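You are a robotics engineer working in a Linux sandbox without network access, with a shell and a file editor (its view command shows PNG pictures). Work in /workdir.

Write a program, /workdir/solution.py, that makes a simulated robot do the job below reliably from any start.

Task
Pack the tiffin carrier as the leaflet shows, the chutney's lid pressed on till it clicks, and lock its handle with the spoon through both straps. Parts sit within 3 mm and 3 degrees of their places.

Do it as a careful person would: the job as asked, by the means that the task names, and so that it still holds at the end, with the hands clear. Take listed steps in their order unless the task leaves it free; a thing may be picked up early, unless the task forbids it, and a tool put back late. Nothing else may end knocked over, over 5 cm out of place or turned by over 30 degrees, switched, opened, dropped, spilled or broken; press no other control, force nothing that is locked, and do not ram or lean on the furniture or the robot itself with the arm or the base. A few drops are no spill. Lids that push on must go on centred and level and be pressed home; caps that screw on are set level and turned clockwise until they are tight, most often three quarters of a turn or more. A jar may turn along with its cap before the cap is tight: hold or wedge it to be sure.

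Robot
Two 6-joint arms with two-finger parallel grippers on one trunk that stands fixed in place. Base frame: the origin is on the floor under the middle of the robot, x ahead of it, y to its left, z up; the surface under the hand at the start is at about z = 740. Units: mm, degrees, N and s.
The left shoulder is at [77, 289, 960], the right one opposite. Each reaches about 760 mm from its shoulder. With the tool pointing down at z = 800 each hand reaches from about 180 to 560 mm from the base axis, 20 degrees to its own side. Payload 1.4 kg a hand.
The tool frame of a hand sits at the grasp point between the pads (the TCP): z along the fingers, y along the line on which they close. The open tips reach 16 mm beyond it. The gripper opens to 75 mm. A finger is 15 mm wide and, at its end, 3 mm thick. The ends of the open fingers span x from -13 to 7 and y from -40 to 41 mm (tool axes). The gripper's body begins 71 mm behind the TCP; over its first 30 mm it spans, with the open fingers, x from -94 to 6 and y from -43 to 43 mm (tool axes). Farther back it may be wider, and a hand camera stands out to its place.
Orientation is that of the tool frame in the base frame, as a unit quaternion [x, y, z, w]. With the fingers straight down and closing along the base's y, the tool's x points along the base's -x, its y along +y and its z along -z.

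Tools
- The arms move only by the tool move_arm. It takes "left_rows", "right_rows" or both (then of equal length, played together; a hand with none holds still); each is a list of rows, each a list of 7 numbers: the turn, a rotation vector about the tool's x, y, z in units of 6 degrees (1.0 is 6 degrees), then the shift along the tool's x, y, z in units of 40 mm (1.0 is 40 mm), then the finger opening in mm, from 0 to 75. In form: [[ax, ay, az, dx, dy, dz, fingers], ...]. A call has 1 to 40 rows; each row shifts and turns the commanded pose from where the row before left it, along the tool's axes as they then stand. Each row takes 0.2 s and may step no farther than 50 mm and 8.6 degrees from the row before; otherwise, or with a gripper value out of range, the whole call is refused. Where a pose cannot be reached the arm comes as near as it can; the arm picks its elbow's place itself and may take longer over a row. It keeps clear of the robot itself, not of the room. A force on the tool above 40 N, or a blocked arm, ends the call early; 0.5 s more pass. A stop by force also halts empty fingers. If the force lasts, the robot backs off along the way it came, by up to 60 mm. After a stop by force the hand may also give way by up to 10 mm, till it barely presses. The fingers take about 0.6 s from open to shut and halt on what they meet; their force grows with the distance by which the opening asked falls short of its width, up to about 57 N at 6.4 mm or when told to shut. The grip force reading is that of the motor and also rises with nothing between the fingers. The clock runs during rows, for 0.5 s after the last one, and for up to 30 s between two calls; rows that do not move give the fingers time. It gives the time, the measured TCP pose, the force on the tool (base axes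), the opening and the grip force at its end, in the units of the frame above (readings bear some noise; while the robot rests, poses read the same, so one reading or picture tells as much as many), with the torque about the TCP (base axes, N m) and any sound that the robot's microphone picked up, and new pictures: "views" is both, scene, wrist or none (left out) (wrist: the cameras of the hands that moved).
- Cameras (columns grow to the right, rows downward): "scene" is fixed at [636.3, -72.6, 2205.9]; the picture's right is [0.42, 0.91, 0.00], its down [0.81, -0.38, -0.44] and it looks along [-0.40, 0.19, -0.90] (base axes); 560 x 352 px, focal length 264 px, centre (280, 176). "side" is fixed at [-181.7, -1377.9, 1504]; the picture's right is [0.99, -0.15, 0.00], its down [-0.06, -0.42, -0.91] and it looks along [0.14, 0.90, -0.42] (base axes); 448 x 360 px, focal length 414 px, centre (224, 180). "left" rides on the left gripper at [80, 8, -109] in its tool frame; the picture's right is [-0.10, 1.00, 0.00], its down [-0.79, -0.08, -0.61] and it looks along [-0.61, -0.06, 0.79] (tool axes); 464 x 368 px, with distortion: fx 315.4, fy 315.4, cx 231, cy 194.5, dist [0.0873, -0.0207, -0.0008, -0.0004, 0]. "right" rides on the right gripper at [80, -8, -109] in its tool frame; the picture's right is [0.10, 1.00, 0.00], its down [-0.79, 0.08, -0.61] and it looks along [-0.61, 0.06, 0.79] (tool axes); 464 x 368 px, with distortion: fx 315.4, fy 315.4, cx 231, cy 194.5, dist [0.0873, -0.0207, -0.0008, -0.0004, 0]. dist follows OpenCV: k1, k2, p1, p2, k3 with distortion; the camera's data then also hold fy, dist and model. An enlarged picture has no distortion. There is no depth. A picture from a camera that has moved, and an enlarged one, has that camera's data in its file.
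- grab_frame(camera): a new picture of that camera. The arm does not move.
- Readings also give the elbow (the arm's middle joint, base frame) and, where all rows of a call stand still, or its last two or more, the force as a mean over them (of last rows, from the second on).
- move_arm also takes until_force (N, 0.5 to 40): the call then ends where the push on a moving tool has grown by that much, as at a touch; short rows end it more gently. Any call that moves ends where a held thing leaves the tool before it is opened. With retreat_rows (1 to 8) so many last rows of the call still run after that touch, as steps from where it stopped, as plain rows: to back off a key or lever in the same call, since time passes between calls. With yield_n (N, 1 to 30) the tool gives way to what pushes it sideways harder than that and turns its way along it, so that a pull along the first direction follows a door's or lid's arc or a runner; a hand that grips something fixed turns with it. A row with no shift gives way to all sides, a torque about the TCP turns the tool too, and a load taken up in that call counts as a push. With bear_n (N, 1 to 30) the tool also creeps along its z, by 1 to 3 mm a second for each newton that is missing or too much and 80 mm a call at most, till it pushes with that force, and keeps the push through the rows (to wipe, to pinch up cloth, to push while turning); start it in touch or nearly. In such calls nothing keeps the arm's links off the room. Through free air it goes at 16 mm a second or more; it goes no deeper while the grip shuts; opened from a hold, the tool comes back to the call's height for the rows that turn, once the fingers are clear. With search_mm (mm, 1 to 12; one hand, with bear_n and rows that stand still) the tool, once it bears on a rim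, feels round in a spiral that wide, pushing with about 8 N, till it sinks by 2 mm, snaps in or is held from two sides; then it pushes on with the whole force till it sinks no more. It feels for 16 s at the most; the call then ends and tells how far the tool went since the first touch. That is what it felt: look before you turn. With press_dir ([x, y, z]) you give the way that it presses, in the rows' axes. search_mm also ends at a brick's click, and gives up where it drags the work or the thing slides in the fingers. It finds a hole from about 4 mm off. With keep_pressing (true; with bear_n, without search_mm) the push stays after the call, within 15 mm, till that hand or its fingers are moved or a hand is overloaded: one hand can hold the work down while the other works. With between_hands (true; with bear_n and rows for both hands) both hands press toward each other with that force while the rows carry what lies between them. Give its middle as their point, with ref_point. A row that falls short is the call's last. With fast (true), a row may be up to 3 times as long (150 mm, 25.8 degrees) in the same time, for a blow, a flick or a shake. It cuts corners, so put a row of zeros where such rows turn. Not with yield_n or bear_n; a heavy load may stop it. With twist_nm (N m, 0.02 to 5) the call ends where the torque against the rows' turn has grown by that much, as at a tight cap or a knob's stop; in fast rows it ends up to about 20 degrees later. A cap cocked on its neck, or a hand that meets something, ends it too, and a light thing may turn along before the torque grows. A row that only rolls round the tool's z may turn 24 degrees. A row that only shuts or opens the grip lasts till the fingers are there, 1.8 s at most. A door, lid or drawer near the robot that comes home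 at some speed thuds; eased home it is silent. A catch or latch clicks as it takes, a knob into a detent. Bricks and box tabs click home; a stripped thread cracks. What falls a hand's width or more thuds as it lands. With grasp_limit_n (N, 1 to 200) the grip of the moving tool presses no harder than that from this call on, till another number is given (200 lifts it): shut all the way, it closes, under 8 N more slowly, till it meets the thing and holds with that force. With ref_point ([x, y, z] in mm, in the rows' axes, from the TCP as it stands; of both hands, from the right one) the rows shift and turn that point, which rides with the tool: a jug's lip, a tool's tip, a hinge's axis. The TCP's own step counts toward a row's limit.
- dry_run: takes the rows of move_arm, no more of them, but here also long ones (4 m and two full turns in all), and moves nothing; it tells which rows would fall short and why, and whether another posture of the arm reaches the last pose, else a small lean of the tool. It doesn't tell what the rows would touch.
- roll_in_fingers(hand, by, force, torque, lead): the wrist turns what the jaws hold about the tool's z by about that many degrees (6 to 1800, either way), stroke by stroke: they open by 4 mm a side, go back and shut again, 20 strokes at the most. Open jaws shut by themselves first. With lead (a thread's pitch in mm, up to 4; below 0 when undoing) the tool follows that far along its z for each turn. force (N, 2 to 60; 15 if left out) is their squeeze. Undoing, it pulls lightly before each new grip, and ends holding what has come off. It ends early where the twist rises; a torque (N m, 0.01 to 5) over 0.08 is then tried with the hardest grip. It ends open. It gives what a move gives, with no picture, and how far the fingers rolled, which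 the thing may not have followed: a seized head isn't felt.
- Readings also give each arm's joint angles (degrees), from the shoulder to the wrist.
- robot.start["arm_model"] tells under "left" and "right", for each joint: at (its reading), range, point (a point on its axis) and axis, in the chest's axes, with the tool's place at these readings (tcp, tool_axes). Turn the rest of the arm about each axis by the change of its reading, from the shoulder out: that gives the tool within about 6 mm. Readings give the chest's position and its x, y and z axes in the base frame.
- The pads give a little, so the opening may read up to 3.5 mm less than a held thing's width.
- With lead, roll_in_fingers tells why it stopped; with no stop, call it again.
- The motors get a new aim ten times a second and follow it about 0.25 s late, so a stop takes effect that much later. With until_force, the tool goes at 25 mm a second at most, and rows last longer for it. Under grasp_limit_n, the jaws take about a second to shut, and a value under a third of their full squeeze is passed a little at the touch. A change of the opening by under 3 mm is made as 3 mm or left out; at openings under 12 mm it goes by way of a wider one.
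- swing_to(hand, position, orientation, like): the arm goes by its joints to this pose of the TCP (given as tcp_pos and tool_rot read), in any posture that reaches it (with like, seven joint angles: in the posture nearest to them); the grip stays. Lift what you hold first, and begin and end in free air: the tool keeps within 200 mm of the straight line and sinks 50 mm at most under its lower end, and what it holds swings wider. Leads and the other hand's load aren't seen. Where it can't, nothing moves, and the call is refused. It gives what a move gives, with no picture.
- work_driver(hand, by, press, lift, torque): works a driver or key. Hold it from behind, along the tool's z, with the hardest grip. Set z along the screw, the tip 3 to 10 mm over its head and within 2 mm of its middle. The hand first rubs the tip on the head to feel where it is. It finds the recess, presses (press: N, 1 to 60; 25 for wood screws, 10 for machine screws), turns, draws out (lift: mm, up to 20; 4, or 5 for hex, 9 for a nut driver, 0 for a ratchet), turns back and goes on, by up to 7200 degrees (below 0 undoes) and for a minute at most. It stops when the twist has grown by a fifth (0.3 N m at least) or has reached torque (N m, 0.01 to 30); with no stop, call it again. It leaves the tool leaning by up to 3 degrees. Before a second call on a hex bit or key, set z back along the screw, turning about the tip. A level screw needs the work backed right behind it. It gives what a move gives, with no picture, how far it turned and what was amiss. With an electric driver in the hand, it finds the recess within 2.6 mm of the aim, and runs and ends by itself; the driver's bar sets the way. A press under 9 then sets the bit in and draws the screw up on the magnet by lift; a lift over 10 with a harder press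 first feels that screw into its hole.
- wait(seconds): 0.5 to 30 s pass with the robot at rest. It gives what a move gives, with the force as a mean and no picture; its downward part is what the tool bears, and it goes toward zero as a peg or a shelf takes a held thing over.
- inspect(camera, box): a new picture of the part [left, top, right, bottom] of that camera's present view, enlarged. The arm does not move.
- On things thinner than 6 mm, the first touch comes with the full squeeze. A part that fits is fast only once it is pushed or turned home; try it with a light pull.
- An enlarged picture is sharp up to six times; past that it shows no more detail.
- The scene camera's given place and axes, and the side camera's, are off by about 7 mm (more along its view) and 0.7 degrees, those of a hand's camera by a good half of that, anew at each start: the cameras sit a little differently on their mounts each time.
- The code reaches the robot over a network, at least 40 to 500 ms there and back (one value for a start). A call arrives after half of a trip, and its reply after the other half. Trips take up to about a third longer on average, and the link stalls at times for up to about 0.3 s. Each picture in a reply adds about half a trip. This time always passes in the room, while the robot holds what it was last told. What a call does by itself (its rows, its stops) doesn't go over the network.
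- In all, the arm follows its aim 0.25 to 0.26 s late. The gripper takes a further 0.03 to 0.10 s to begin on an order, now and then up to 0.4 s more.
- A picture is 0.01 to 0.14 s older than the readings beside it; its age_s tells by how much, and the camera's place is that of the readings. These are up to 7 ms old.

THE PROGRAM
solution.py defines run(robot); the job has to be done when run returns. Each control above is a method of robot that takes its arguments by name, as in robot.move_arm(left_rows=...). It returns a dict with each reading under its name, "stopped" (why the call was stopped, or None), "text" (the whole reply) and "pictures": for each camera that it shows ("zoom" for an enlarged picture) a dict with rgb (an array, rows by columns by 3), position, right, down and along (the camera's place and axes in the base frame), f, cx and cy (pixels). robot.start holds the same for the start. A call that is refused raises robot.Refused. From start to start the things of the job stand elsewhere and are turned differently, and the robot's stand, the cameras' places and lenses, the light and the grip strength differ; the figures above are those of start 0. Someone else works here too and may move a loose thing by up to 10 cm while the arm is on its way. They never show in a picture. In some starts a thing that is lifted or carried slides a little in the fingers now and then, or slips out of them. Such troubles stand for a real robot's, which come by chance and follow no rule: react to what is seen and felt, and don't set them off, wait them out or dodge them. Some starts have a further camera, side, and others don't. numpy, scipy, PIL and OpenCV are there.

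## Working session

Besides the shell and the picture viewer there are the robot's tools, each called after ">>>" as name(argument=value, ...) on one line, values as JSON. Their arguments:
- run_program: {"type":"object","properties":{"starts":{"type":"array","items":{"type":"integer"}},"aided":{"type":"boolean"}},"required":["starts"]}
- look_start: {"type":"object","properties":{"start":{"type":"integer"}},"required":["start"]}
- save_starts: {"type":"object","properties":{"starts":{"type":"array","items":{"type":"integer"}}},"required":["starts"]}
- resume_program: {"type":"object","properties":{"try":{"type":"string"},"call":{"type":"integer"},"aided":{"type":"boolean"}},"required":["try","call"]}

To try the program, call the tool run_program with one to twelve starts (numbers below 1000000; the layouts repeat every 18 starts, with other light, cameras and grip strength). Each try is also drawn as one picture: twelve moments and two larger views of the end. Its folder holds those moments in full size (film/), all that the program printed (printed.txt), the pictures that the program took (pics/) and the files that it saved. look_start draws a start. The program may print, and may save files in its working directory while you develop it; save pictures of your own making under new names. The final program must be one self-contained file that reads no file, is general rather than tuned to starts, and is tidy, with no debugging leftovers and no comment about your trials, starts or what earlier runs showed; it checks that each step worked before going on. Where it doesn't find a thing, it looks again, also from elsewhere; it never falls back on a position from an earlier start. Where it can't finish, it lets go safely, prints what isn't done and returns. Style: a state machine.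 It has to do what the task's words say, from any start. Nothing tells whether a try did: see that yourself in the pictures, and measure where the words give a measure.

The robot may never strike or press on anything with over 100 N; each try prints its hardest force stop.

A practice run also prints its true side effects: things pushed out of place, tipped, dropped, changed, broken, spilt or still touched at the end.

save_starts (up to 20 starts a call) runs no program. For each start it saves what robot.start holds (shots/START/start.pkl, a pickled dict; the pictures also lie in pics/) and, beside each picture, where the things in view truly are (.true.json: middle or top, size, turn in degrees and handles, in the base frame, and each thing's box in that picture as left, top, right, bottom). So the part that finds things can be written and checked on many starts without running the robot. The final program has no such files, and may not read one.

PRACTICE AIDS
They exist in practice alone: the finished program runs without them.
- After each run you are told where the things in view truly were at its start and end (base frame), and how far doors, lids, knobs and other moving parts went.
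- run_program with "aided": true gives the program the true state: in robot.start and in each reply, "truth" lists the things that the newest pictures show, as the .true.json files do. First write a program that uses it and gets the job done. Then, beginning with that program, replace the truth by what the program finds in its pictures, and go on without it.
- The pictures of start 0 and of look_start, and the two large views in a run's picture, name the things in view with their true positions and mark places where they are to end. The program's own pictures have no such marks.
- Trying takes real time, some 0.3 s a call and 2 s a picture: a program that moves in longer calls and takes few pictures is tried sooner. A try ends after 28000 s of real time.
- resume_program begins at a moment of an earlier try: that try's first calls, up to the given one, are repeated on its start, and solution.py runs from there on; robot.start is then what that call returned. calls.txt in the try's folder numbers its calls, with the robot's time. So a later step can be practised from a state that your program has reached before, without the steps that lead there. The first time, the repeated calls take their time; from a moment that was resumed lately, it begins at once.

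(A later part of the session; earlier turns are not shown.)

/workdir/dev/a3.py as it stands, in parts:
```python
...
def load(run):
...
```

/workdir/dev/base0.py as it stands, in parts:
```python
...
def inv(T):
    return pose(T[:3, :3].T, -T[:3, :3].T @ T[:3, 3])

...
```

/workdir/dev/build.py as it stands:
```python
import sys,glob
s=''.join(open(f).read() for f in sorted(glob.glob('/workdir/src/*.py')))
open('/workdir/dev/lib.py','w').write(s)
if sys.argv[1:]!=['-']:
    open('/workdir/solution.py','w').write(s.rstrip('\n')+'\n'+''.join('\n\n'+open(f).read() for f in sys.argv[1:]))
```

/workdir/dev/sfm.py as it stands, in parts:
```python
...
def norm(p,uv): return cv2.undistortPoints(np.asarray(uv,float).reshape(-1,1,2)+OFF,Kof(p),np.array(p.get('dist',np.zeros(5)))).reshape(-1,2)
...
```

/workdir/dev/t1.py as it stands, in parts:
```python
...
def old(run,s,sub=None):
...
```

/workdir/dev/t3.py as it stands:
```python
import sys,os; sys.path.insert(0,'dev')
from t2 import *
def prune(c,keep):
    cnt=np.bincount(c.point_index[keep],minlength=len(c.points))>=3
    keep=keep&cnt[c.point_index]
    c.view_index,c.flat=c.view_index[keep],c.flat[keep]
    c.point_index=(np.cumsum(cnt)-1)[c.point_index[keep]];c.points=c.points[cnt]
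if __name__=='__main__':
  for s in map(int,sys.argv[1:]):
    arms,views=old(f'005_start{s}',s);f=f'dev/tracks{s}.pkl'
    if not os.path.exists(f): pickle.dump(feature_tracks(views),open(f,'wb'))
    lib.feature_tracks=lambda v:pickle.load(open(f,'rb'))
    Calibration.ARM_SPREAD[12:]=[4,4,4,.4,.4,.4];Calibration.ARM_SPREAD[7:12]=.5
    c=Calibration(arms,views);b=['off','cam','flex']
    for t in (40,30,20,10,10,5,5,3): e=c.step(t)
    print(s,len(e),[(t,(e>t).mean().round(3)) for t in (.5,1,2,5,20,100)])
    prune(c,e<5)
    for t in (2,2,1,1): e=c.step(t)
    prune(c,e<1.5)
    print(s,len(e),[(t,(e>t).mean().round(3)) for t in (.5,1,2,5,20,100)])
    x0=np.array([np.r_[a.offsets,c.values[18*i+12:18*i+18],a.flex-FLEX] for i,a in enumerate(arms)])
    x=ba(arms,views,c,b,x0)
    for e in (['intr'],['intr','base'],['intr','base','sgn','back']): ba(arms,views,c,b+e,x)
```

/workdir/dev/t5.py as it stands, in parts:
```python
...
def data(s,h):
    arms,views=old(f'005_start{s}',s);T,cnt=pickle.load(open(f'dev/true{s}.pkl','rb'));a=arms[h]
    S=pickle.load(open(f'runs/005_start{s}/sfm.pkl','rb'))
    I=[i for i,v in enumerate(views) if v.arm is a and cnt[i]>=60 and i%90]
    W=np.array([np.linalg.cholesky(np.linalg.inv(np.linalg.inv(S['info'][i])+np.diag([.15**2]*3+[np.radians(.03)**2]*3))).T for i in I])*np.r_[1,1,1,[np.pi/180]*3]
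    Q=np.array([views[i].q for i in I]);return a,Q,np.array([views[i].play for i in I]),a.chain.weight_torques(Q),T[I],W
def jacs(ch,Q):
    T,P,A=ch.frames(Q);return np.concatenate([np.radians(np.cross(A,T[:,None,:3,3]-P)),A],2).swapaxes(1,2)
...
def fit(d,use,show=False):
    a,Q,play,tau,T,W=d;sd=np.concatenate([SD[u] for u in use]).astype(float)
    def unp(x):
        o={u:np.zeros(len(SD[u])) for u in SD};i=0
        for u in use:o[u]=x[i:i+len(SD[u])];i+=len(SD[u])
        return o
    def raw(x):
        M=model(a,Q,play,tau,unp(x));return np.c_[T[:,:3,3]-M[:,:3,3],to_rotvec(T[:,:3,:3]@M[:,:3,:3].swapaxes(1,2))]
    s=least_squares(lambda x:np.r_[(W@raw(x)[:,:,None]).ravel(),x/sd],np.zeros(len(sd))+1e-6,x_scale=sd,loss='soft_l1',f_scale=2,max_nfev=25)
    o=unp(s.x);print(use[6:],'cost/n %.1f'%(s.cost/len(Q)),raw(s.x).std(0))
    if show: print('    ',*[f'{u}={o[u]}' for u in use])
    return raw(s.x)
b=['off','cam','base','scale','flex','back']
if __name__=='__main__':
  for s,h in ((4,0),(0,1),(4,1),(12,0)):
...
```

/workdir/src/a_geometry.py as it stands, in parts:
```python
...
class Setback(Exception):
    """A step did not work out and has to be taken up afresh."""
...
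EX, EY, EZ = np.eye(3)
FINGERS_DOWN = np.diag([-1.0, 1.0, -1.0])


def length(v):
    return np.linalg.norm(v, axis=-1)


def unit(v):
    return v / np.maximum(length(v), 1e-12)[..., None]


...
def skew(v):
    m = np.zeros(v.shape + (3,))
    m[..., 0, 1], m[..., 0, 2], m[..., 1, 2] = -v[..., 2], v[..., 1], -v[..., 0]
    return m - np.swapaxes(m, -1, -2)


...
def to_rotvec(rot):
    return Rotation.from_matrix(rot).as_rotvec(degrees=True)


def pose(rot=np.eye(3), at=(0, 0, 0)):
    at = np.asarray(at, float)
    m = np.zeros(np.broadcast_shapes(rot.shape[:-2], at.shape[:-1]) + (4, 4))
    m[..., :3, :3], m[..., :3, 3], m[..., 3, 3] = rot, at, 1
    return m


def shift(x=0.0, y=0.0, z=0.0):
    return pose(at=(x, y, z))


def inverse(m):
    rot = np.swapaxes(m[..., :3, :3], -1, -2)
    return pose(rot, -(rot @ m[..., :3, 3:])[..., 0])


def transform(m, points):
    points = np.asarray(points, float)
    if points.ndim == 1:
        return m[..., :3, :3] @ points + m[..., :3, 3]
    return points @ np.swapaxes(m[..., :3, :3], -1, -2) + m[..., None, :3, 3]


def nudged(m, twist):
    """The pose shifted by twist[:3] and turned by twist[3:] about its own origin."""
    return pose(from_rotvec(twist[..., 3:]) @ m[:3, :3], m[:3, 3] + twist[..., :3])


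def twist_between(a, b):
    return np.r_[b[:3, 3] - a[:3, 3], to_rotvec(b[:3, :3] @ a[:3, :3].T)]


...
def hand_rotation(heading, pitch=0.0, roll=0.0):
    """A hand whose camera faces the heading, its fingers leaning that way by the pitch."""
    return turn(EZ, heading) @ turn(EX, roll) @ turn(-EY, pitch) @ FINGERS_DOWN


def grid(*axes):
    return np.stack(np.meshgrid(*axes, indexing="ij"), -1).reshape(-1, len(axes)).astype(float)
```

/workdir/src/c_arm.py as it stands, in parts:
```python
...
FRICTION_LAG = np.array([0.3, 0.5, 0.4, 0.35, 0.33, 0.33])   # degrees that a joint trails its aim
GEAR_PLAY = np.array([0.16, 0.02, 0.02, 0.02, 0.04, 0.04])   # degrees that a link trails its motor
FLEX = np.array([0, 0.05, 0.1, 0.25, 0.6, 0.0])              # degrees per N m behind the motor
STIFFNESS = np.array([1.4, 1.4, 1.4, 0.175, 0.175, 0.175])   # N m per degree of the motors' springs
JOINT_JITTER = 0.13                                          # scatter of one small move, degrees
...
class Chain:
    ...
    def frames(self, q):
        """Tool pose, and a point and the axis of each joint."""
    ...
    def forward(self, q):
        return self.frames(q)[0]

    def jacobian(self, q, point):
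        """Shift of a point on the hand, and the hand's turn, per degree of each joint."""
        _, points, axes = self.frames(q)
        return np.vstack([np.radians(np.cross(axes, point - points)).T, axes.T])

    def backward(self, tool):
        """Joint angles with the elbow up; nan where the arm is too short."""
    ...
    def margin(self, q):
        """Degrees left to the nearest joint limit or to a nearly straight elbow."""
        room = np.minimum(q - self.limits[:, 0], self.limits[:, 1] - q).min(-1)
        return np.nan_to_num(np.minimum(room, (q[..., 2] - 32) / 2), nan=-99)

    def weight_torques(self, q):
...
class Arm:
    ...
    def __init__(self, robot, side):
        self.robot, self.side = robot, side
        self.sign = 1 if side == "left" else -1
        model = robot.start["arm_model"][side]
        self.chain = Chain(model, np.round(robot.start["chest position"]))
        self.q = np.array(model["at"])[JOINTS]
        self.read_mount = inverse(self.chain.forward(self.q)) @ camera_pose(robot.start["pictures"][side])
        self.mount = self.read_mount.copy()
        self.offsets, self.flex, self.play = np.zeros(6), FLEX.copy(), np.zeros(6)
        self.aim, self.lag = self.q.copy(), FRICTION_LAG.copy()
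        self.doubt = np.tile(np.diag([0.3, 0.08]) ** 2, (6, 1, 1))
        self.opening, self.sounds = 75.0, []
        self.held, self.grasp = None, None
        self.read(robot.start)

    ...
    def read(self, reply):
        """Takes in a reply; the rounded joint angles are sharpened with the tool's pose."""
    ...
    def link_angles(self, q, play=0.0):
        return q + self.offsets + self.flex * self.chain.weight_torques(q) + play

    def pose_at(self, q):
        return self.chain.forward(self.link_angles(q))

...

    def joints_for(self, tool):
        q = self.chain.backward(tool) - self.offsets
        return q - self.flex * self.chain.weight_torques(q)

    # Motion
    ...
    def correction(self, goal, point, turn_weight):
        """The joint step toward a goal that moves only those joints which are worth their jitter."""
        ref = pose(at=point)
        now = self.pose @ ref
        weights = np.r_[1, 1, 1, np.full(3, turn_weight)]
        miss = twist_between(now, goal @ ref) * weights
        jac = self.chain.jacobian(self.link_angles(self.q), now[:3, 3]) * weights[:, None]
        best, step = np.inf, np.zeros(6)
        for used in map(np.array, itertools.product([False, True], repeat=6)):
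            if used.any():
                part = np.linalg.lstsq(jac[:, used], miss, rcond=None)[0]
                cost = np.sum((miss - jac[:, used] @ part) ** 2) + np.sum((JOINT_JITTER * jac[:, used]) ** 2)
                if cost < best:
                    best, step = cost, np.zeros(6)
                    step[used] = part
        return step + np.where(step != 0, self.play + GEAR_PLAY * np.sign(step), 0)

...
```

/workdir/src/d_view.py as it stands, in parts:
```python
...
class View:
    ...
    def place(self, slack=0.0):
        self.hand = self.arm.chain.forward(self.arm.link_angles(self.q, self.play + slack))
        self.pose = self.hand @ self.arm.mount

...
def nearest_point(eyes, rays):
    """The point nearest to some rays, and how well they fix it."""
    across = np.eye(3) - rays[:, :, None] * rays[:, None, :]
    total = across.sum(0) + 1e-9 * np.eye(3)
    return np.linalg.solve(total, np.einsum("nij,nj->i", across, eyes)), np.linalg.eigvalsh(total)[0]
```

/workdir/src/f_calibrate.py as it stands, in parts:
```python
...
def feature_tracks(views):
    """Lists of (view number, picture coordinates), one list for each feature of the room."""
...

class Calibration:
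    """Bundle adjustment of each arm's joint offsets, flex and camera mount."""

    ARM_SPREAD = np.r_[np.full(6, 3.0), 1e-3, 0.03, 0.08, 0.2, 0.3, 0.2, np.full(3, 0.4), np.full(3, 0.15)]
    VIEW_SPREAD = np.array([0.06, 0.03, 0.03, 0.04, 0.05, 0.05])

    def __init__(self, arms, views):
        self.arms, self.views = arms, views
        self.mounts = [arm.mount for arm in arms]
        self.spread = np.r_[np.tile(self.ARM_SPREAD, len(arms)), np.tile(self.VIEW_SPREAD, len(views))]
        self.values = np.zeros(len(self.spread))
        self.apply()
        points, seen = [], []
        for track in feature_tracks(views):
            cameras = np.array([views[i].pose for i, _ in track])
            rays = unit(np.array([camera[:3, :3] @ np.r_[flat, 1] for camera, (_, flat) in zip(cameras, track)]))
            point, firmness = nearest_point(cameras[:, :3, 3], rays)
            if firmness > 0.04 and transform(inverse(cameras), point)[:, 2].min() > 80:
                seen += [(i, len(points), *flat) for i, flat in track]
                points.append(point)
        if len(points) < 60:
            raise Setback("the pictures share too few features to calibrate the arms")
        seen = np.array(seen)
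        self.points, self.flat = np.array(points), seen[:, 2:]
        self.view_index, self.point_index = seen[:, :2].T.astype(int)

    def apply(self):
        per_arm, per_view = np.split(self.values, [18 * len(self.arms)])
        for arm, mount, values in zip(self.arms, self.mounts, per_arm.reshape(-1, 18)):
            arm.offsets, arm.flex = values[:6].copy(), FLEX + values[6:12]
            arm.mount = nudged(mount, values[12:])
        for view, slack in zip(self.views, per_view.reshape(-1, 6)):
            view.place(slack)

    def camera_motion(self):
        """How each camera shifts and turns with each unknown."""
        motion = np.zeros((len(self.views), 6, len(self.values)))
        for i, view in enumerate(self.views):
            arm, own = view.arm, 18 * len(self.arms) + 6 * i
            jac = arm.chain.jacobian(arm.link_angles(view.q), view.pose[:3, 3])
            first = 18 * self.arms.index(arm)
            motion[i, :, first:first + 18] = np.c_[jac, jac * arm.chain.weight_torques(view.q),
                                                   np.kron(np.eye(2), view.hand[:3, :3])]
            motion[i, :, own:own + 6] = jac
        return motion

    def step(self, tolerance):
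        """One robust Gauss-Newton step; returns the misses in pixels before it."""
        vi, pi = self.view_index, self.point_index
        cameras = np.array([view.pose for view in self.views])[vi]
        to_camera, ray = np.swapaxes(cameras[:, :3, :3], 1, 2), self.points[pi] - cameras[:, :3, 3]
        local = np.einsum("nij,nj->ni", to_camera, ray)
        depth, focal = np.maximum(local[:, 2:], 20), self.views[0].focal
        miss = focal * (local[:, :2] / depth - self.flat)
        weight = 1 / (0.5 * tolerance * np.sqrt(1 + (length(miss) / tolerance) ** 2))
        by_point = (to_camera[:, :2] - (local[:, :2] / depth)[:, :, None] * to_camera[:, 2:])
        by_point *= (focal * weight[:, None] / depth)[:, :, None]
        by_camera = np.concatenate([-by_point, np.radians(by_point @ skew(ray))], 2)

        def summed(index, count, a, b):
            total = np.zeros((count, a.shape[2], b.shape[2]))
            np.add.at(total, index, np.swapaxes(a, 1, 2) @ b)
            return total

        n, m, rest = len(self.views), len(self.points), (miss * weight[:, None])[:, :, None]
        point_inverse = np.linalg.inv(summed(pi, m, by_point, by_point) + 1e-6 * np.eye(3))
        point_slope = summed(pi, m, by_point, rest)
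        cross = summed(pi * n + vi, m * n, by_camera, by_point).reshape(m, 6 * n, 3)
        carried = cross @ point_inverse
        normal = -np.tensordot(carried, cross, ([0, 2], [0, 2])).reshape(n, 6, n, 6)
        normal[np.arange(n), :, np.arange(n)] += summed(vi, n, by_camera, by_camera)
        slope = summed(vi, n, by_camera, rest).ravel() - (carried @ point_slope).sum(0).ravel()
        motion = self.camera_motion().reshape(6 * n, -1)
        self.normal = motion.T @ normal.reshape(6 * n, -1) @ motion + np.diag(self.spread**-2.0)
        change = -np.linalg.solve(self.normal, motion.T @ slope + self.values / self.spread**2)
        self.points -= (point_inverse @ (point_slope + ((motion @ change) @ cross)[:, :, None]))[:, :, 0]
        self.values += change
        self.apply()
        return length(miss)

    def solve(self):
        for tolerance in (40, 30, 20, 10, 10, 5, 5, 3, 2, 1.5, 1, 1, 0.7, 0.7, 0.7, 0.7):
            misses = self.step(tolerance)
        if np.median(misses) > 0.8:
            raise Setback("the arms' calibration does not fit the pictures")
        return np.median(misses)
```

```bash
cd /workdir && export OMP_NUM_THREADS=1 OPENBLAS_NUM_THREADS=1 && cat > dev/t6.py <<'E'
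import sys,os; sys.path.insert(0,'dev')
from t5 import *
SD=dict(off=[1,1,1,6,6,6],cam=[4]*3+[.5]*3,base=[30]*3+[2]*3,gauge=[2]*3+[.5]*3,scale=[.005],flex=[.01,.02,.03,.1,.3,.3],back=[.03]*6,sgn=[.05]*6,lim=[.5],lam=[1],w=[1])
FL=np.array([0,.04,.08,.25,.9,.5])
def model(a,Q,play,tau,p,its,norm,at):
    ch=a.chain
    F=(FL+p['flex'])*tau+play*(1+p['back']/GEAR_PLAY)+p['sgn']*np.tanh(tau/.02)
    Q0=Q+p['off'];B=pose(at=ch.points[0]);G=B@P6(p['base'])@inverse(B)@ch.forward(Q0)
    lam=.01*np.exp(p['lam'][0]);w=.5*np.exp(p['w'][0]);C=0*Q
    for it in range(its):
        T=ch.forward(Q0+C);e=np.c_[(G-T)[:,:3,3]*1e-3,w*np.radians(to_rotvec(G[:,:3,:3]@T[:,:3,:3].swapaxes(1,2)))]
        J=jacs(ch,Q0+C-at*p['off'])*np.r_[[1e-3*180/np.pi]*3,[w]*3][:,None]
        C=C+np.degrees(J.swapaxes(1,2)@np.linalg.solve(J@J.swapaxes(1,2)+lam**2*np.eye(6),e[:,:,None]))[:,:,0]
    L=(11 if norm==np.inf else 14)*np.exp(p['lim'][0]);C=C*np.minimum(1,L/(1e-9+np.linalg.norm(C,norm,axis=1)))[:,None]
    O=shift(450,-200,755);m=P6(p['gauge'])@inverse(O)@ch.forward(Q0+C+F)@nudged(a.read_mount,p['cam']);m[:,:3,3]*=1+p['scale'];return O@m
def fit(d,x0,*opt):
    a,Q,play,tau,T,W=d;use=list(SD);sd=np.concatenate([SD[u] for u in use]).astype(float)
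    def unp(x):
        o={};i=0
        for u in use:o[u]=x[i:i+len(SD[u])];i+=len(SD[u])
        return o
    def raw(x):
        M=model(a,Q,play,tau,unp(x),*opt);return np.c_[T[:,:3,3]-M[:,:3,3],to_rotvec(T[:,:3,:3]@M[:,:3,:3].swapaxes(1,2))]
    x=np.zeros(len(sd));x[3]=x0;x[12]=4*x0
    s=least_squares(lambda x:np.r_[(W@raw(x)[:,:,None]).ravel(),x/sd],x,x_scale=sd,max_nfev=40)
    o=unp(s.x);print(opt,'cost/n %.1f'%(s.cost/len(Q)),raw(s.x).std(0),'lim',(11 if opt[1]==np.inf else 14)*np.exp(o['lim']),'lam',10*np.exp(o['lam']),'w',.5*np.exp(o['w']))
    return s.cost,o
if __name__=='__main__':
  for s,h,x0 in ((4,0,7),(0,1,-3),(4,1,.4),(12,0,-2)):
    d=data(s,h);print('==',s,h)
    r=[fit(d,x0,*o) for o in ((1,np.inf,0),(1,np.inf,1),(1,2,0),(2,np.inf,0),(2,2,0),(4,np.inf,0))]
    o=min(r,key=lambda r:r[0])[1];print('    ',*[f'{u}={o[u]}' for u in o])
E
python3 dev/t6.py
```

```text
dq [-0.02  0.01 -0.   -0.   -0.02 -0.03] [0.03 0.04 0.07 0.05 0.03 0.04]
== 4 0
(1, inf, 0) cost/n 16.4 [0.63 0.94 1.19 0.11 0.14 0.08] lim [6.34] lam [1.81] w [0.74]
(1, inf, 1) cost/n 9.6 [0.63 0.88 1.09 0.07 0.12 0.08] lim [7.65] lam [2.34] w [0.64]
(1, 2, 0) cost/n 16.8 [0.66 0.95 1.28 0.12 0.15 0.08] lim [9.12] lam [1.73] w [0.75]
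(2, inf, 0) cost/n 12.9 [0.62 0.92 1.12 0.1  0.13 0.08] lim [7.14] lam [24.97] w [2.5]
(2, 2, 0) cost/n 13.1 [0.64 0.94 1.22 0.11 0.14 0.08] lim [10.19] lam [27.03] w [2.72]
(4, inf, 0) cost/n 12.5 [0.62 0.9  1.06 0.1  0.12 0.08] lim [7.04] lam [7.76] w [1.61]
     off=[-0.25  0.58  0.64  6.37  0.62 -0.43] cam=[-1.39  1.26  2.81  0.33 -0.14 -0.21] base=[27.52 -4.2  -5.26 -0.26 -1.1  -0.08] gauge=[ 2.5   0.01  0.79  0.27 -0.28  0.03] scale=[-0.] flex=[ 0.   -0.   -0.12  0.19 -0.1  -0.03] back=[ 0.02  0.03  0.   -0.   -0.    0.  ] sgn=[-0.    0.01  0.01  0.1   0.06 -0.  ] lim=[-0.36] lam=[-1.45] w=[0.25]
dq [ 0.02  0.01 -0.03  0.03 -0.06 -0.03] [0.04 0.06 0.09 0.09 0.04 0.05]
== 0 1
(1, inf, 0) cost/n 6.2 [0.5  0.58 0.84 0.07 0.09 0.07] lim [7.16] lam [3.02] w [0.73]
(1, inf, 1) cost/n 6.0 [0.52 0.58 0.86 0.06 0.09 0.07] lim [8.12] lam [2.8] w [0.71]
(1, 2, 0) cost/n 6.2 [0.5  0.58 0.84 0.07 0.09 0.07] lim [9.02] lam [2.97] w [0.73]
(2, inf, 0) cost/n 6.1 [0.5  0.58 0.83 0.07 0.09 0.07] lim [7.76] lam [4.7] w [0.48]
(2, 2, 0) cost/n 66.8 [1.37 1.08 1.05 0.08 0.15 0.16] lim [38.95] lam [35.92] w [3.85]
(4, inf, 0) cost/n 6.1 [0.5  0.58 0.83 0.07 0.09 0.07] lim [7.66] lam [10.3] w [0.49]
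     off=[-1.47 -0.05 -0.21 -2.9  -0.8   1.49] cam=[-1.66  0.91 -1.41 -0.2  -0.01 -0.11] base=[-9.96 -3.78  0.18  0.19 -0.38  1.44] gauge=[-0.7  -0.26  1.97 -0.23 -0.36 -0.32] scale=[0.] flex=[ 0.    0.   -0.03  0.01 -0.23 -0.03] back=[-0.02  0.01 -0.    0.    0.01  0.01] sgn=[ 0.    0.   -0.01 -0.02  0.07  0.01] lim=[-0.3] lam=[-1.27] w=[0.35]
dq [-0.02  0.01 -0.   -0.   -0.02 -0.03] [0.03 0.04 0.07 0.05 0.03 0.04]
== 4 1
(1, inf, 0) cost/n 4.3 [0.42 0.37 0.63 0.04 0.06 0.04] lim [11.] lam [100.97] w [0.27]
(1, inf, 1) cost/n 4.3 [0.42 0.37 0.63 0.04 0.06 0.04] lim [11.] lam [103.09] w [0.28]
(1, 2, 0) cost/n 4.3 [0.42 0.37 0.63 0.04 0.06 0.04] lim [14.] lam [100.97] w [0.27]
(2, inf, 0) cost/n 4.7 [0.42 0.4  0.65 0.04 0.07 0.05] lim [11.] lam [6.26] w [0.25]
(2, 2, 0) cost/n 4.7 [0.42 0.4  0.65 0.04 0.07 0.05] lim [14.] lam [6.26] w [0.25]
(4, inf, 0) cost/n 4.7 [0.43 0.4  0.65 0.04 0.07 0.05] lim [11.] lam [9.61] w [0.5]
     off=[-0.47  0.32  0.04  0.34 -0.87 -2.72] cam=[ 4.58  0.55 -2.84  0.11  0.23 -0.07] base=[ 0.56  1.52  1.64  0.13 -0.45  0.13] gauge=[ 4.   -0.15  0.75  0.01 -0.76  0.02] scale=[-0.] flex=[-0.    0.01 -0.02  0.02 -0.15  0.05] back=[ 0.01  0.02 -0.   -0.    0.01  0.01] sgn=[-0.    0.    0.    0.    0.06  0.04] lim=[0.] lam=[2.33] w=[-0.59]
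dq [ 0.01 -0.02  0.04 -0.03  0.02  0.01] [0.03 0.04 0.05 0.06 0.04 0.04]
== 12 0
(1, inf, 0) cost/n 6.2 [0.64 0.86 0.94 0.06 0.09 0.08] lim [11.] lam [7.48] w [0.48]
(1, inf, 1) cost/n 6.1 [0.64 0.84 0.94 0.05 0.09 0.08] lim [11.] lam [15.52] w [1.03]
(1, 2, 0) cost/n 6.2 [0.64 0.86 0.94 0.06 0.09 0.08] lim [14.] lam [7.48] w [0.48]
(2, inf, 0) cost/n 6.2 [0.64 0.85 0.94 0.06 0.09 0.08] lim [11.] lam [8.14] w [0.45]
(2, 2, 0) cost/n 6.2 [0.64 0.85 0.94 0.06 0.09 0.08] lim [14.] lam [8.14] w [0.45]
(4, inf, 0) cost/n 6.2 [0.64 0.85 0.94 0.06 0.09 0.08] lim [11.] lam [9.23] w [0.49]
     off=[ 0.45  0.16 -0.18 -1.87  0.55 -3.13] cam=[-1.32  2.3   1.63  0.18 -0.05  0.04] base=[-7.39 -1.88 -2.39 -0.26 -0.65  0.25] gauge=[-0.24  0.38 -0.01  0.47  0.17 -0.23] scale=[-0.] flex=[-0.    0.   -0.03 -0.02 -0.26  0.03] back=[ 0.01  0.   -0.01 -0.    0.01 -0.01] sgn=[-0.    0.    0.    0.09  0.06  0.  ] lim=[-0.] lam=[0.44] w=[0.72]
```

```bash
cd /workdir && export OMP_NUM_THREADS=1 OPENBLAS_NUM_THREADS=1 && cat > dev/t7.py <<'E'
import sys,os; sys.path.insert(0,'dev')
import t6
from t6 import *
SD.update(al=[.5,.5],gain=[.005]*6,h=[.3]*24)
def model(a,Q,play,tau,p,mode,norm,ex):
    ch=a.chain;r=np.radians(Q)
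    F=p['off']+(FL+p['flex'])*tau+play*(1+p['back']/GEAR_PLAY)+p['sgn']*np.tanh(tau/.02)
    if 'g' in ex: F=F+p['gain']*(Q-Q.mean(0))
    if 'h' in ex: F=F+p['h'][:6]*np.sin(r)+p['h'][6:12]*np.cos(r)
    if 'H' in ex: F=F+p['h'][12:18]*np.sin(2*r)+p['h'][18:]*np.cos(2*r)
    lam=.003*np.exp(p['lam'][0]);w=np.exp(p['w'][0]);C=0*Q;al=p['al']*('a' in ex)
    for it in range(4 if 'a' in ex else 1):
        Q1=Q+al[0]*F+al[1]*C
        e=np.c_[(p['base'][:3]+np.cross(np.radians(p['base'][3:]),ch.forward(Q1)[:,:3,3]-ch.points[0]))*1e-3,np.tile(w*np.radians(p['base'][3:]),(len(Q),1))]
        J=jacs(ch,Q1)*np.r_[[1e-3*180/np.pi]*3,[w]*3][:,None]
        C=np.degrees(J.swapaxes(1,2)@np.linalg.solve(J@J.swapaxes(1,2)+lam**2*np.eye(6),e[:,:,None]))[:,:,0]
        L=11*np.exp(p['lim'][0]);n=1e-9+np.linalg.norm(C,norm,axis=1)
        C=C*(np.minimum(1,L/n) if mode==0 else np.tanh(n/L)*L/n)[:,None]
    O=shift(450,-200,755);m=P6(p['gauge'])@inverse(O)@ch.forward(Q+C+F)@nudged(a.read_mount,p['cam']);m[:,:3,3]*=1+p['scale'];return O@m
t6.model=model
if __name__=='__main__':
  for s,h,x0 in ((4,0,7),(0,1,-3),(12,0,-2),(12,1,-.5)):
    d=data(s,h);print('==',s,h)
    for o in ((0,np.inf,''),(1,np.inf,''),(0,np.inf,'a'),(0,np.inf,'g'),(0,np.inf,'h'),(0,np.inf,'H')):
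        c,p=fit(d,x0,*o)
        if o[2]=='a': print('    ',*[f'{u}={p[u]}' for u in p if u not in('h','gain')])
E
python3 dev/t7.py
```

```text
dq [-0.02  0.01 -0.   -0.   -0.02 -0.03] [0.03 0.04 0.07 0.05 0.03 0.04]
== 4 0
(0, inf, '') cost/n 9.5 [0.63 0.88 1.09 0.07 0.12 0.08] lim [7.66] lam [5.35] w [0.52]
(1, inf, '') cost/n 15.7 [0.91 0.94 1.16 0.08 0.14 0.08] lim [13.22] lam [4.33] w [0.54]
(0, inf, 'a') cost/n 9.3 [0.63 0.88 1.07 0.07 0.11 0.08] lim [7.73] lam [5.55] w [0.51]
     off=[-0.41  0.57  0.53  6.44  0.64 -0.27] cam=[-1.32  1.6   3.13  0.33 -0.14 -0.06] base=[27.45 -4.18 -5.85 -0.24 -1.1  -0.07] gauge=[ 1.27 -1.03  1.55  0.22 -0.31 -0.16] scale=[-0.] flex=[-0.    0.   -0.1   0.16 -0.16 -0.03] back=[0.03 0.03 0.   0.   0.   0.  ] sgn=[-0.    0.    0.    0.1   0.06 -0.  ] lim=[-0.35] lam=[-0.59] w=[0.03] al=[-0.02  0.17]
(0, inf, 'g') cost/n 9.0 [0.61 0.86 1.07 0.07 0.11 0.08] lim [7.9] lam [5.8] w [0.51]
(0, inf, 'h') cost/n 8.9 [0.61 0.86 1.07 0.07 0.11 0.08] lim [8.] lam [5.69] w [0.51]
(0, inf, 'H') cost/n 9.0 [0.61 0.86 1.08 0.07 0.12 0.08] lim [8.19] lam [5.46] w [0.52]
dq [ 0.02  0.01 -0.03  0.03 -0.06 -0.03] [0.04 0.06 0.09 0.09 0.04 0.05]
== 0 1
(0, inf, '') cost/n 5.8 [0.5  0.58 0.87 0.06 0.09 0.07] lim [8.41] lam [7.77] w [0.55]
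(1, inf, '') cost/n 7.2 [0.57 0.58 0.88 0.06 0.09 0.07] lim [12.14] lam [4.1] w [0.53]
(0, inf, 'a') cost/n 5.8 [0.5  0.58 0.86 0.06 0.09 0.07] lim [8.95] lam [7.35] w [0.54]
     off=[-1.63 -0.03 -0.3  -2.93 -0.8   1.41] cam=[-1.57  1.1  -1.42 -0.18 -0.01 -0.02] base=[-11.13  -3.71  -0.05   0.23  -0.46   1.6 ] gauge=[ 0.01 -0.23  1.68 -0.28 -0.27 -0.3 ] scale=[-0.] flex=[ 0.    0.   -0.02  0.01 -0.23 -0.03] back=[-0.02  0.01 -0.    0.    0.01  0.01] sgn=[ 0.   -0.   -0.   -0.    0.07  0.01] lim=[-0.21] lam=[-0.31] w=[0.08] al=[0.18 0.18]
(0, inf, 'g') cost/n 5.5 [0.49 0.58 0.84 0.06 0.09 0.07] lim [8.7] lam [8.97] w [0.53]
(0, inf, 'h') cost/n 5.4 [0.49 0.58 0.83 0.06 0.09 0.07] lim [9.25] lam [8.53] w [0.52]
(0, inf, 'H') cost/n 5.5 [0.5  0.58 0.84 0.06 0.09 0.07] lim [9.06] lam [7.8] w [0.53]
dq [ 0.01 -0.02  0.04 -0.03  0.02  0.01] [0.03 0.04 0.05 0.06 0.04 0.04]
== 12 0
(0, inf, '') cost/n 6.1 [0.63 0.85 0.94 0.05 0.09 0.08] lim [11.] lam [14.2] w [0.51]
(1, inf, '') cost/n 6.0 [0.63 0.85 0.94 0.05 0.09 0.08] lim [8.29] lam [10.24] w [0.5]
(0, inf, 'a') cost/n 6.0 [0.64 0.84 0.94 0.05 0.09 0.08] lim [11.] lam [43.44] w [0.66]
     off=[ 0.08  0.15 -0.15 -1.89  0.55 -3.23] cam=[-1.27  2.08  1.61  0.18 -0.05 -0.05] base=[-7.85 -0.41  0.43 -0.11 -0.57 -0.19] gauge=[ 0.99 -0.91 -0.58  0.31  0.07 -0.17] scale=[-0.] flex=[-0.    0.   -0.03 -0.01 -0.27  0.03] back=[ 0.01  0.   -0.01 -0.    0.01 -0.01] sgn=[-0.    0.   -0.    0.09  0.06  0.  ] lim=[-0.] lam=[1.47] w=[0.27] al=[-0.4   0.12]
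(0, inf, 'g') cost/n 5.9 [0.62 0.85 0.94 0.05 0.09 0.08] lim [11.] lam [12.06] w [0.5]
(0, inf, 'h') cost/n 5.9 [0.62 0.85 0.94 0.05 0.09 0.08] lim [11.] lam [14.95] w [0.5]
(0, inf, 'H') cost/n 6.0 [0.63 0.84 0.94 0.05 0.09 0.08] lim [11.] lam [13.35] w [0.49]
dq [ 0.01 -0.02  0.04 -0.03  0.02  0.01] [0.03 0.04 0.05 0.06 0.04 0.04]
== 12 1
(0, inf, '') cost/n 6.9 [0.43 0.81 0.9  0.06 0.1  0.07] lim [11.] lam [147.1] w [0.35]
(1, inf, '') cost/n 6.9 [0.43 0.81 0.9  0.06 0.1  0.07] lim [15.33] lam [153.24] w [0.36]
(0, inf, 'a') cost/n 6.8 [0.43 0.8  0.9  0.06 0.1  0.07] lim [11.] lam [117.5] w [0.44]
     off=[-0.98  0.73 -0.87 -0.51  0.08 -1.64] cam=[-4.21 -3.07  5.54 -0.14 -0.43  0.1 ] base=[-7.65  8.48 -2.91  0.92 -0.74 -0.14] gauge=[ 1.86 -2.16  2.46 -0.66 -0.3   0.9 ] scale=[-0.01] flex=[ 0.   -0.   -0.02  0.01 -0.29 -0.04] back=[ 0.01  0.01 -0.01 -0.01  0.01  0.01] sgn=[-0.    0.   -0.   -0.    0.07  0.01] lim=[-0.] lam=[2.46] w=[-0.12] al=[-1.2   0.22]
(0, inf, 'g') cost/n 6.6 [0.42 0.79 0.89 0.06 0.1  0.07] lim [11.] lam [156.32] w [0.23]
(0, inf, 'h') cost/n 6.6 [0.42 0.79 0.89 0.06 0.1  0.07] lim [11.] lam [165.06] w [0.25]
(0, inf, 'H') cost/n 6.8 [0.43 0.8  0.9  0.06 0.1  0.07] lim [11.] lam [154.04] w [0.37]
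```

```bash
cd /workdir && export OMP_NUM_THREADS=1 OPENBLAS_NUM_THREADS=1
cat > /tmp/s.py <<'E'
import sys,os; sys.path.insert(0,'dev')
from t7 import *
import t7
P=[]
for s,h,x0 in ((4,0,7),(4,1,0),(0,0,0),(0,1,-3),(12,0,-2),(12,1,-.5)):
    d=data(s,h);c,p=fit(d,x0,0,np.inf,'');P.append((d[0],p))
for zs,rs in (((760,820,880),(250,350,450)),((800,900,1000),(250,350,450)),((760,860),(300,400,500))):
  print(zs,rs)
  for a,p in P:
    g=grid(rs,np.array([0,150,300])*a.sign,zs);Q=a.chain.backward(pose(hand_rotation(0.),g));Q=Q[a.chain.margin(Q)>0]
    M=t7.model(a,Q,0*Q,a.chain.weight_torques(Q),p,0,np.inf,'')@inverse(nudged(a.read_mount,p['cam']));A=a.chain.forward(Q)[:,:3,3];B=M[:,:3,3]
    print(len(Q),(B-A).mean(0),Rotation.align_vectors(B-B.mean(0),A-A.mean(0))[0].as_rotvec(degrees=True),(B-A).std(0))
E
python3 /tmp/s.py | grep -v -e ^dq -e cost
```

```text
(760, 820, 880) (250, 350, 450)
25 [0.26 9.49 0.51] [0.93 0.05 0.78] [7.39 9.75 1.88]
25 [ 0.79 -2.29 -1.88] [-0.27 -0.28 -0.12] [0.96 2.15 0.78]
25 [ 1.19  1.94 -1.58] [ 0.15 -0.29 -0.22] [1.02 0.48 0.57]
25 [-0.87  3.96  0.15] [-0.19 -0.18  0.  ] [1.95 3.16 0.63]
25 [ 0.87 -1.68  0.15] [ 0.52  0.2  -0.39] [1.29 1.46 1.21]
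25 [ 1.6   0.78 -0.82] [-0.26 -0.13 -0.1 ] [0.94 0.72 0.73]
(800, 900, 1000) (250, 350, 450)
21 [1.38 8.37 0.34] [0.73 0.11 1.06] [6.43 9.31 1.81]
21 [ 0.18 -1.96 -2.19] [-0.22 -0.38 -0.09] [0.95 1.89 0.85]
21 [ 0.41  1.8  -1.41] [ 0.13 -0.43 -0.25] [1.28 0.38 0.57]
21 [-1.72  4.31  0.22] [-0.15 -0.3   0.17] [1.75 3.31 0.36]
21 [ 0.92 -2.02  0.17] [ 0.47  0.09 -0.38] [1.24 1.72 1.1 ]
21 [ 0.98  0.86 -0.86] [-0.2  -0.3  -0.09] [0.96 0.77 0.78]
(760, 860) (300, 400, 500)
16 [-3.57  8.82  0.72] [ 0.75 -0.05  0.85] [8.78 8.95 1.69]
16 [ 0.51 -2.28 -1.74] [-0.23 -0.18 -0.1 ] [0.92 2.   0.7 ]
16 [ 1.35  2.04 -1.51] [ 0.11 -0.21 -0.19] [0.9  0.42 0.48]
16 [-0.77  3.16  0.12] [-0.15  0.06 -0.02] [1.55 2.96 0.57]
16 [ 0.76 -1.68 -0.04] [ 0.51  0.28 -0.34] [1.13 1.26 1.18]
16 [ 1.36  0.49 -0.83] [-0.21 -0.07 -0.11] [0.83 0.55 0.65]
```

```bash
cd /workdir && python3 - <<'E'
import re
s=open('src/c_arm.py').read()
s=s.replace('''GEAR_PLAY = np.array([0.16, 0.02, 0.02, 0.02, 0.04, 0.04])   # degrees that a link trails its motor
FLEX = np.array([0, 0.05, 0.1, 0.25, 0.6, 0.0])              # degrees per N m behind the motor
''','''GEAR_PLAY = np.array([0.16, 0.03, 0.015, 0.02, 0.05, 0.04])  # degrees that a link trails its motor
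DROOP = np.array([0, 0, 0, 0.09, 0.06, 0.01])                # degrees of play that weight takes up
FLEX = np.array([0, 0.04, 0.055, 0.25, 0.66, 0.48])          # degrees per N m behind the motor
MOST_BASE_ERROR = 8.0                                        # degrees that it amounts to in a joint
''')
s=s.replace('''    def jacobian(self, q, point):
        """Shift of a point on the hand, and the hand's turn, per degree of each joint."""
        _, points, axes = self.frames(q)
        return np.vstack([np.radians(np.cross(axes, point - points)).T, axes.T])
''','''    def jacobian(self, q, point):
        """Shift of a point on the hand, and the hand's turn, per degree of each joint."""
        _, points, axes = self.frames(q)
        return np.swapaxes(np.concatenate([np.radians(np.cross(axes, point - points)), axes], -1), -1, -2)
''')
s=s.replace('''        self.offsets, self.flex, self.play = np.zeros(6), FLEX.copy(), np.zeros(6)
''','''        self.offsets, self.base_error, self.flex = np.zeros(6), np.zeros(6), FLEX.copy()
        self.play = np.zeros(6)
''')
s=s.replace('''        return q + self.offsets + self.flex * self.chain.weight_torques(q) + play
''','''        """The true angles behind the motors' readings."""
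        torques = self.chain.weight_torques(q)
        base = np.linalg.solve(self.chain.jacobian(q, self.chain.points[0]), self.base_error)
        base /= np.maximum(1, np.abs(base).max(-1, keepdims=True) / MOST_BASE_ERROR)
        return q + self.offsets + base + self.flex * torques + DROOP * np.tanh(torques / 0.02) + play
''')
s=s.replace('''        q = self.chain.backward(tool) - self.offsets
        return q - self.flex * self.chain.weight_torques(q)
''','''        links = self.chain.backward(tool)
        q = links - self.offsets
        for _ in range(rounds):
            q = q + links - self.link_angles(q)
        return q
''').replace('def joints_for(self, tool):','def joints_for(self, tool, rounds=5):')
s=s.replace('''        jac = self.chain.jacobian(self.link_angles(self.q), now[:3, 3]) * weights[:, None]
        best''','''        links = self.link_angles(self.q)
        gearing = (self.link_angles(self.q + np.eye(6)) - links).T
        jac = self.chain.jacobian(links, now[:3, 3]) @ gearing * weights[:, None]
        best''')
open('src/c_arm.py','w').write(s)

s=open('src/f_calibrate.py').read()
i=s.index('class Calibration')
s=s[:i]+'''class Calibration:
    """Bundle adjustment of each arm's joint offsets, base error, flex and camera mount."""

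    ARM_SPREAD = np.r_[1, 1, 1, 4, 4, 4, 20, 10, 10, 1, 1, 1, 0.25 * FLEX + 1e-3, [0.3] * 3, [0.4] * 3]
    VIEW_SPREAD = np.array([0.05, 0.02, 0.02, 0.03, 0.04, 0.04])

    def __init__(self, arms, views):
        self.arms, self.views = arms, views
        self.mounts = [arm.mount for arm in arms]
        self.own = [[i for i, view in enumerate(views) if view.arm is arm] for arm in arms]
        self.spread = np.r_[np.tile(self.ARM_SPREAD, len(arms)), np.tile(self.VIEW_SPREAD, len(views))]
        self.values = np.zeros(len(self.spread))
        self.apply()
        points, seen = [], []
        for track in feature_tracks(views):
            cameras = np.array([views[i].pose for i, _ in track])
            rays = unit(np.array([camera[:3, :3] @ np.r_[flat, 1] for camera, (_, flat) in zip(cameras, track)]))
            point, firmness = nearest_point(cameras[:, :3, 3], rays)
            if firmness > 0.04 and transform(inverse(cameras), point)[:, 2].min() > 80:
                seen += [(i, len(points), *flat) for i, flat in track]
                points.append(point)
        if len(points) < 60:
            raise Setback("the pictures share too few features to calibrate the arms")
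        seen = np.array(seen)
        self.points, self.flat = np.array(points), seen[:, 2:]
        self.view_index, self.point_index = seen[:, :2].T.astype(int)

    def arm_poses(self, number, values, slack):
        """Sets an arm's errors. Gives its cameras, and how far its readings are off near the table,
        where they are right on average: that ties the calibration to the robot's base frame."""
        arm, views = self.arms[number], [self.views[i] for i in self.own[number]]
        arm.offsets, arm.base_error, arm.flex = values[:6], values[6:12], FLEX + values[12:18]
        arm.mount = nudged(np.eye(4), values[18:]) @ self.mounts[number]
        links = arm.link_angles(np.array([v.q for v in views]), np.array([v.play for v in views]) + slack)
        spots = grid([270, 420], arm.sign * np.array([100, 250, 400]), [TABLE_Z + 60])
        off = arm.pose_at(arm.chain.backward(pose(FINGERS_DOWN, spots)))[:, :3, 3] - spots
        return arm.chain.forward(links) @ arm.mount, (off / [8, 8, 2]).ravel()

    def apply(self):
        """Takes on the present values and notes how cameras and base frame move with each."""
        size = len(self.ARM_SPREAD)
        per_arm, per_view = np.split(self.values.copy(), [size * len(self.arms)])
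        self.motion = np.zeros((len(self.views), 6, len(self.values)))
        self.normal, self.slope = np.diag(self.spread**-2.0), self.values / self.spread**2
        for number, (values, own) in enumerate(zip(per_arm.reshape(-1, size), self.own)):
            slack, span = per_view.reshape(-1, 6)[own], slice(size * number, size * (number + 1))
            varied = [self.arm_poses(number, values + 1e-3 * e, slack) for e in np.eye(size)]
            cameras, off = self.arm_poses(number, values, slack)
            self.motion[own, :, span] = 1e3 * np.stack([twist_between(cameras, c) for c, _ in varied], -1)
            tie = 1e3 * np.array([o - off for _, o in varied])
            self.normal[span, span] += tie @ tie.T
            self.slope[span] += tie @ off
            for i, view_slack in zip(own, slack):
                view, first = self.views[i], len(per_arm) + 6 * i
                view.place(view_slack)
                links = view.arm.link_angles(view.q)
                self.motion[i, :, first:first + 6] = view.arm.chain.jacobian(links, view.pose[:3, 3])

    def step(self, tolerance):
        """One robust Gauss-Newton step; returns the misses in pixels before it."""
        vi, pi = self.view_index, self.point_index
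        cameras = np.array([view.pose for view in self.views])[vi]
        to_camera, ray = np.swapaxes(cameras[:, :3, :3], 1, 2), self.points[pi] - cameras[:, :3, 3]
        local = np.einsum("nij,nj->ni", to_camera, ray)
        depth, focal = np.maximum(local[:, 2:], 20), self.views[0].focal
        miss = focal * (local[:, :2] / depth - self.flat)
        weight = (local[:, 2] > 20) / (0.5 * tolerance * (1 + (length(miss) / tolerance) ** 2 / 2))
        by_point = to_camera[:, :2] - (local[:, :2] / depth)[:, :, None] * to_camera[:, 2:]
        by_point *= (focal * weight[:, None] / depth)[:, :, None]
        by_camera = np.concatenate([-by_point, np.radians(by_point @ skew(ray))], 2)

        def summed(index, count, a, b):
            total = np.zeros((count, a.shape[2], b.shape[2]))
            np.add.at(total, index, np.swapaxes(a, 1, 2) @ b)
            return total

        n, m, rest = len(self.views), len(self.points), (miss * weight[:, None])[:, :, None]
        point_inverse = np.linalg.inv(summed(pi, m, by_point, by_point) + 1e-6 * np.eye(3))
        point_slope = summed(pi, m, by_point, rest)
        cross = summed(pi * n + vi, m * n, by_camera, by_point).reshape(m, 6 * n, 3)
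        carried = cross @ point_inverse
        normal = -np.tensordot(carried, cross, ([0, 2], [0, 2])).reshape(n, 6, n, 6)
        normal[np.arange(n), :, np.arange(n)] += summed(vi, n, by_camera, by_camera)
        slope = summed(vi, n, by_camera, rest).ravel() - (carried @ point_slope).sum(0).ravel()
        motion = self.motion.reshape(6 * n, -1)
        change = -np.linalg.solve(motion.T @ normal.reshape(6 * n, -1) @ motion + self.normal,
                                  motion.T @ slope + self.slope)
        self.points -= (point_inverse @ (point_slope + ((motion @ change) @ cross)[:, :, None]))[:, :, 0]
        self.values += change
        self.apply()
        return length(miss)

    def solve(self):
        for tolerance in (60, 40, 30, 20, 10, 10, 5, 5, 3, 2, 1.5, 1, 1, 0.7, 0.7, 0.7):
            misses = self.step(tolerance)
        if np.median(misses) > 0.8:
            raise Setback("the arms' calibration does not fit the pictures")
        return np.median(misses)


'''
open('src/f_calibrate.py','w').write(s)
s=open('src/a_geometry.py').read()
s=s.replace('''    return np.r_[b[:3, 3] - a[:3, 3], to_rotvec(b[:3, :3] @ a[:3, :3].T)]''','''    rot = b[..., :3, :3] @ np.swapaxes(a[..., :3, :3], -1, -2)
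    return np.concatenate([b[..., :3, 3] - a[..., :3, 3], to_rotvec(rot)], -1)''')
s=s.replace("FINGERS_DOWN = np.diag([-1.0, 1.0, -1.0])\n","FINGERS_DOWN = np.diag([-1.0, 1.0, -1.0])\nTABLE_Z = 740.0\n")
open('src/a_geometry.py','w').write(s)
E
python3 dev/build.py - ; cat > dev/t8.py <<'E'
import sys,os; sys.path.insert(0,'dev')
from t1 import *
import time
ft=lib.feature_tracks
def workposes(a):
    g=grid([300,400,480],a.sign*np.array([0,150,300]),[780,880]);T=np.concatenate([pose(hand_rotation(h,10.),g) for h in(-60.,0.,60.)]);q=a.chain.backward(T);return q[a.chain.margin(q)>3]
if __name__=='__main__':
  for s in map(int,sys.argv[1:]):
    arms,views=old(f'005_start{s}',s)
    lib.feature_tracks=lambda v:pickle.load(open(f'dev/tracks{s}.pkl','rb'))
    Calibration.ARM_SPREAD[18:21]=4
    c=Calibration(arms,views);print(s,len(c.points),c.solve())
    for i,a in enumerate(arms): print(a.offsets,a.base_error,a.flex,c.values[24*i+18:24*i+24])
    sl=c.values[48:].reshape(-1,6);print('slack',sl.std(0).round(3).tolist(),np.abs(sl).max(0))
    pickle.dump([(a.offsets,a.base_error,a.flex,a.mount) for a in arms],open(f'dev/cal{s}.pkl','wb'))
    Q=[workposes(a) for a in arms];ref=np.concatenate([a.pose_at(q)@a.mount@inverse(a.read_mount) for a,q in zip(arms,Q)])
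    lib.feature_tracks=ft
    for n in (12,20,20):
        rng=np.random.default_rng();sub=[views[i+o] for o in(0,90) for i in rng.choice(np.arange(1,90),n,replace=False)]
        for a in arms:a.mount=a.read_mount
        t=time.time();c=Calibration(arms,sub);m=c.solve()
        T=np.concatenate([a.pose_at(q)@a.mount@inverse(a.read_mount) for a,q in zip(arms,Q)]);e=twist_between(ref,T)
        print(n,len(c.points),round(m,2),'mean',e.mean(0),'std',e.std(0),round(time.time()-t))
E
export OMP_NUM_THREADS=1 OPENBLAS_NUM_THREADS=1; (python3 dev/t8.py 0 > /tmp/o0.txt 2>&1 &) ; python3 dev/t8.py 4 12; cat /tmp/o0.txt
```

```text
dq [-0.02  0.01 -0.   -0.   -0.02 -0.03] [0.03 0.04 0.07 0.05 0.03 0.04]
4 3098 0.41839659250163586
[-0.5   0.51  0.14  6.57  0.63 -0.2 ] [28.14 -3.89 -5.23 -0.32 -1.12 -0.13] [0.   0.04 0.05 0.28 0.69 0.49] [-1.5   1.34  2.07  0.3  -0.15  0.04]
[-0.04  0.32 -0.04  0.3  -0.88 -2.77] [ 3.37  1.17 -1.07 -0.17 -0.95 -0.04] [0.   0.04 0.06 0.26 0.68 0.52] [ 5.1   0.44 -2.55  0.08  0.22 -0.03]
slack [0.027, 0.011, 0.009, 0.015, 0.026, 0.019] [0.12 0.05 0.03 0.05 0.08 0.06]
12 605 0.28 mean [-1.21 -1.38 -0.4  -0.07 -0.12 -0.16] std [0.89 0.46 0.25 0.06 0.03 0.04] 4
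20 997 0.31 mean [-0.23 -0.15  0.32  0.1   0.06  0.1 ] std [0.32 0.24 0.28 0.02 0.05 0.02] 8
20 926 0.29 mean [-0.88 -0.8  -0.64 -0.03  0.18  0.13] std [0.42 0.52 0.39 0.03 0.03 0.01] 7
dq [ 0.01 -0.02  0.04 -0.03  0.02  0.01] [0.03 0.04 0.05 0.06 0.04 0.04]
12 2883 0.3979084970876334
[ 0.18  0.12 -0.09 -1.93  0.55 -3.15] [-5.49 -1.24  1.25 -0.   -0.55 -0.18] [0.   0.04 0.05 0.22 0.66 0.46] [-1.26  2.11  1.31  0.21 -0.06  0.02]
[-0.06  0.56 -0.61 -0.67  0.03 -1.56] [-3.26  1.83 -1.38  0.02 -1.1  -0.06] [0.   0.04 0.06 0.23 0.64 0.49] [-5.32 -2.93  4.65 -0.1  -0.41  0.01]
slack [0.026, 0.008, 0.006, 0.011, 0.021, 0.018] [0.24 0.03 0.03 0.03 0.07 0.07]
12 557 0.26 mean [-0.79 -0.37 -0.09 -0.07  0.08 -0.01] std [0.48 0.4  0.3  0.03 0.04 0.01] 3
20 1006 0.3 mean [-0.6   0.08  0.05  0.03  0.17  0.01] std [0.3  0.29 0.29 0.02 0.03 0.  ] 6
20 1050 0.3 mean [-0.7   0.19 -0.54  0.16  0.19 -0.04] std [0.7  0.18 0.57 0.03 0.03 0.01] 6
dq [ 0.02  0.01 -0.03  0.03 -0.06 -0.03] [0.04 0.06 0.09 0.09 0.04 0.05]
0 3470 0.40176167555214165
[-0.29  0.41 -0.29 -0.46 -1.34 -0.77] [-1.6   1.77 -0.76  0.07 -0.85  0.28] [0.   0.04 0.06 0.24 0.61 0.48] [-3.46 -3.77  1.07 -0.5  -0.13  0.06]
[-1.4  -0.05 -0.2  -3.03 -0.81  1.35] [-10.24  -2.68   0.34   0.17  -0.41   1.42] [0.   0.04 0.06 0.24 0.68 0.49] [-1.86  1.56 -1.75 -0.18 -0.01  0.03]
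slack [0.033, 0.009, 0.007, 0.015, 0.022, 0.018] [0.2  0.03 0.03 0.06 0.06 0.09]
12 804 0.27 mean [-0.29 -0.5   0.87 -0.06 -0.   -0.16] std [0.34 0.28 0.3  0.03 0.02 0.03] 4
20 1253 0.31 mean [-0.14 -1.23 -0.44  0.08  0.13 -0.11] std [0.53 0.35 0.16 0.02 0.04 0.03] 8
20 1282 0.3 mean [-0.14 -0.49  0.67  0.03 -0.01 -0.16] std [0.83 0.2  0.24 0.01 0.02 0.01] 8
```

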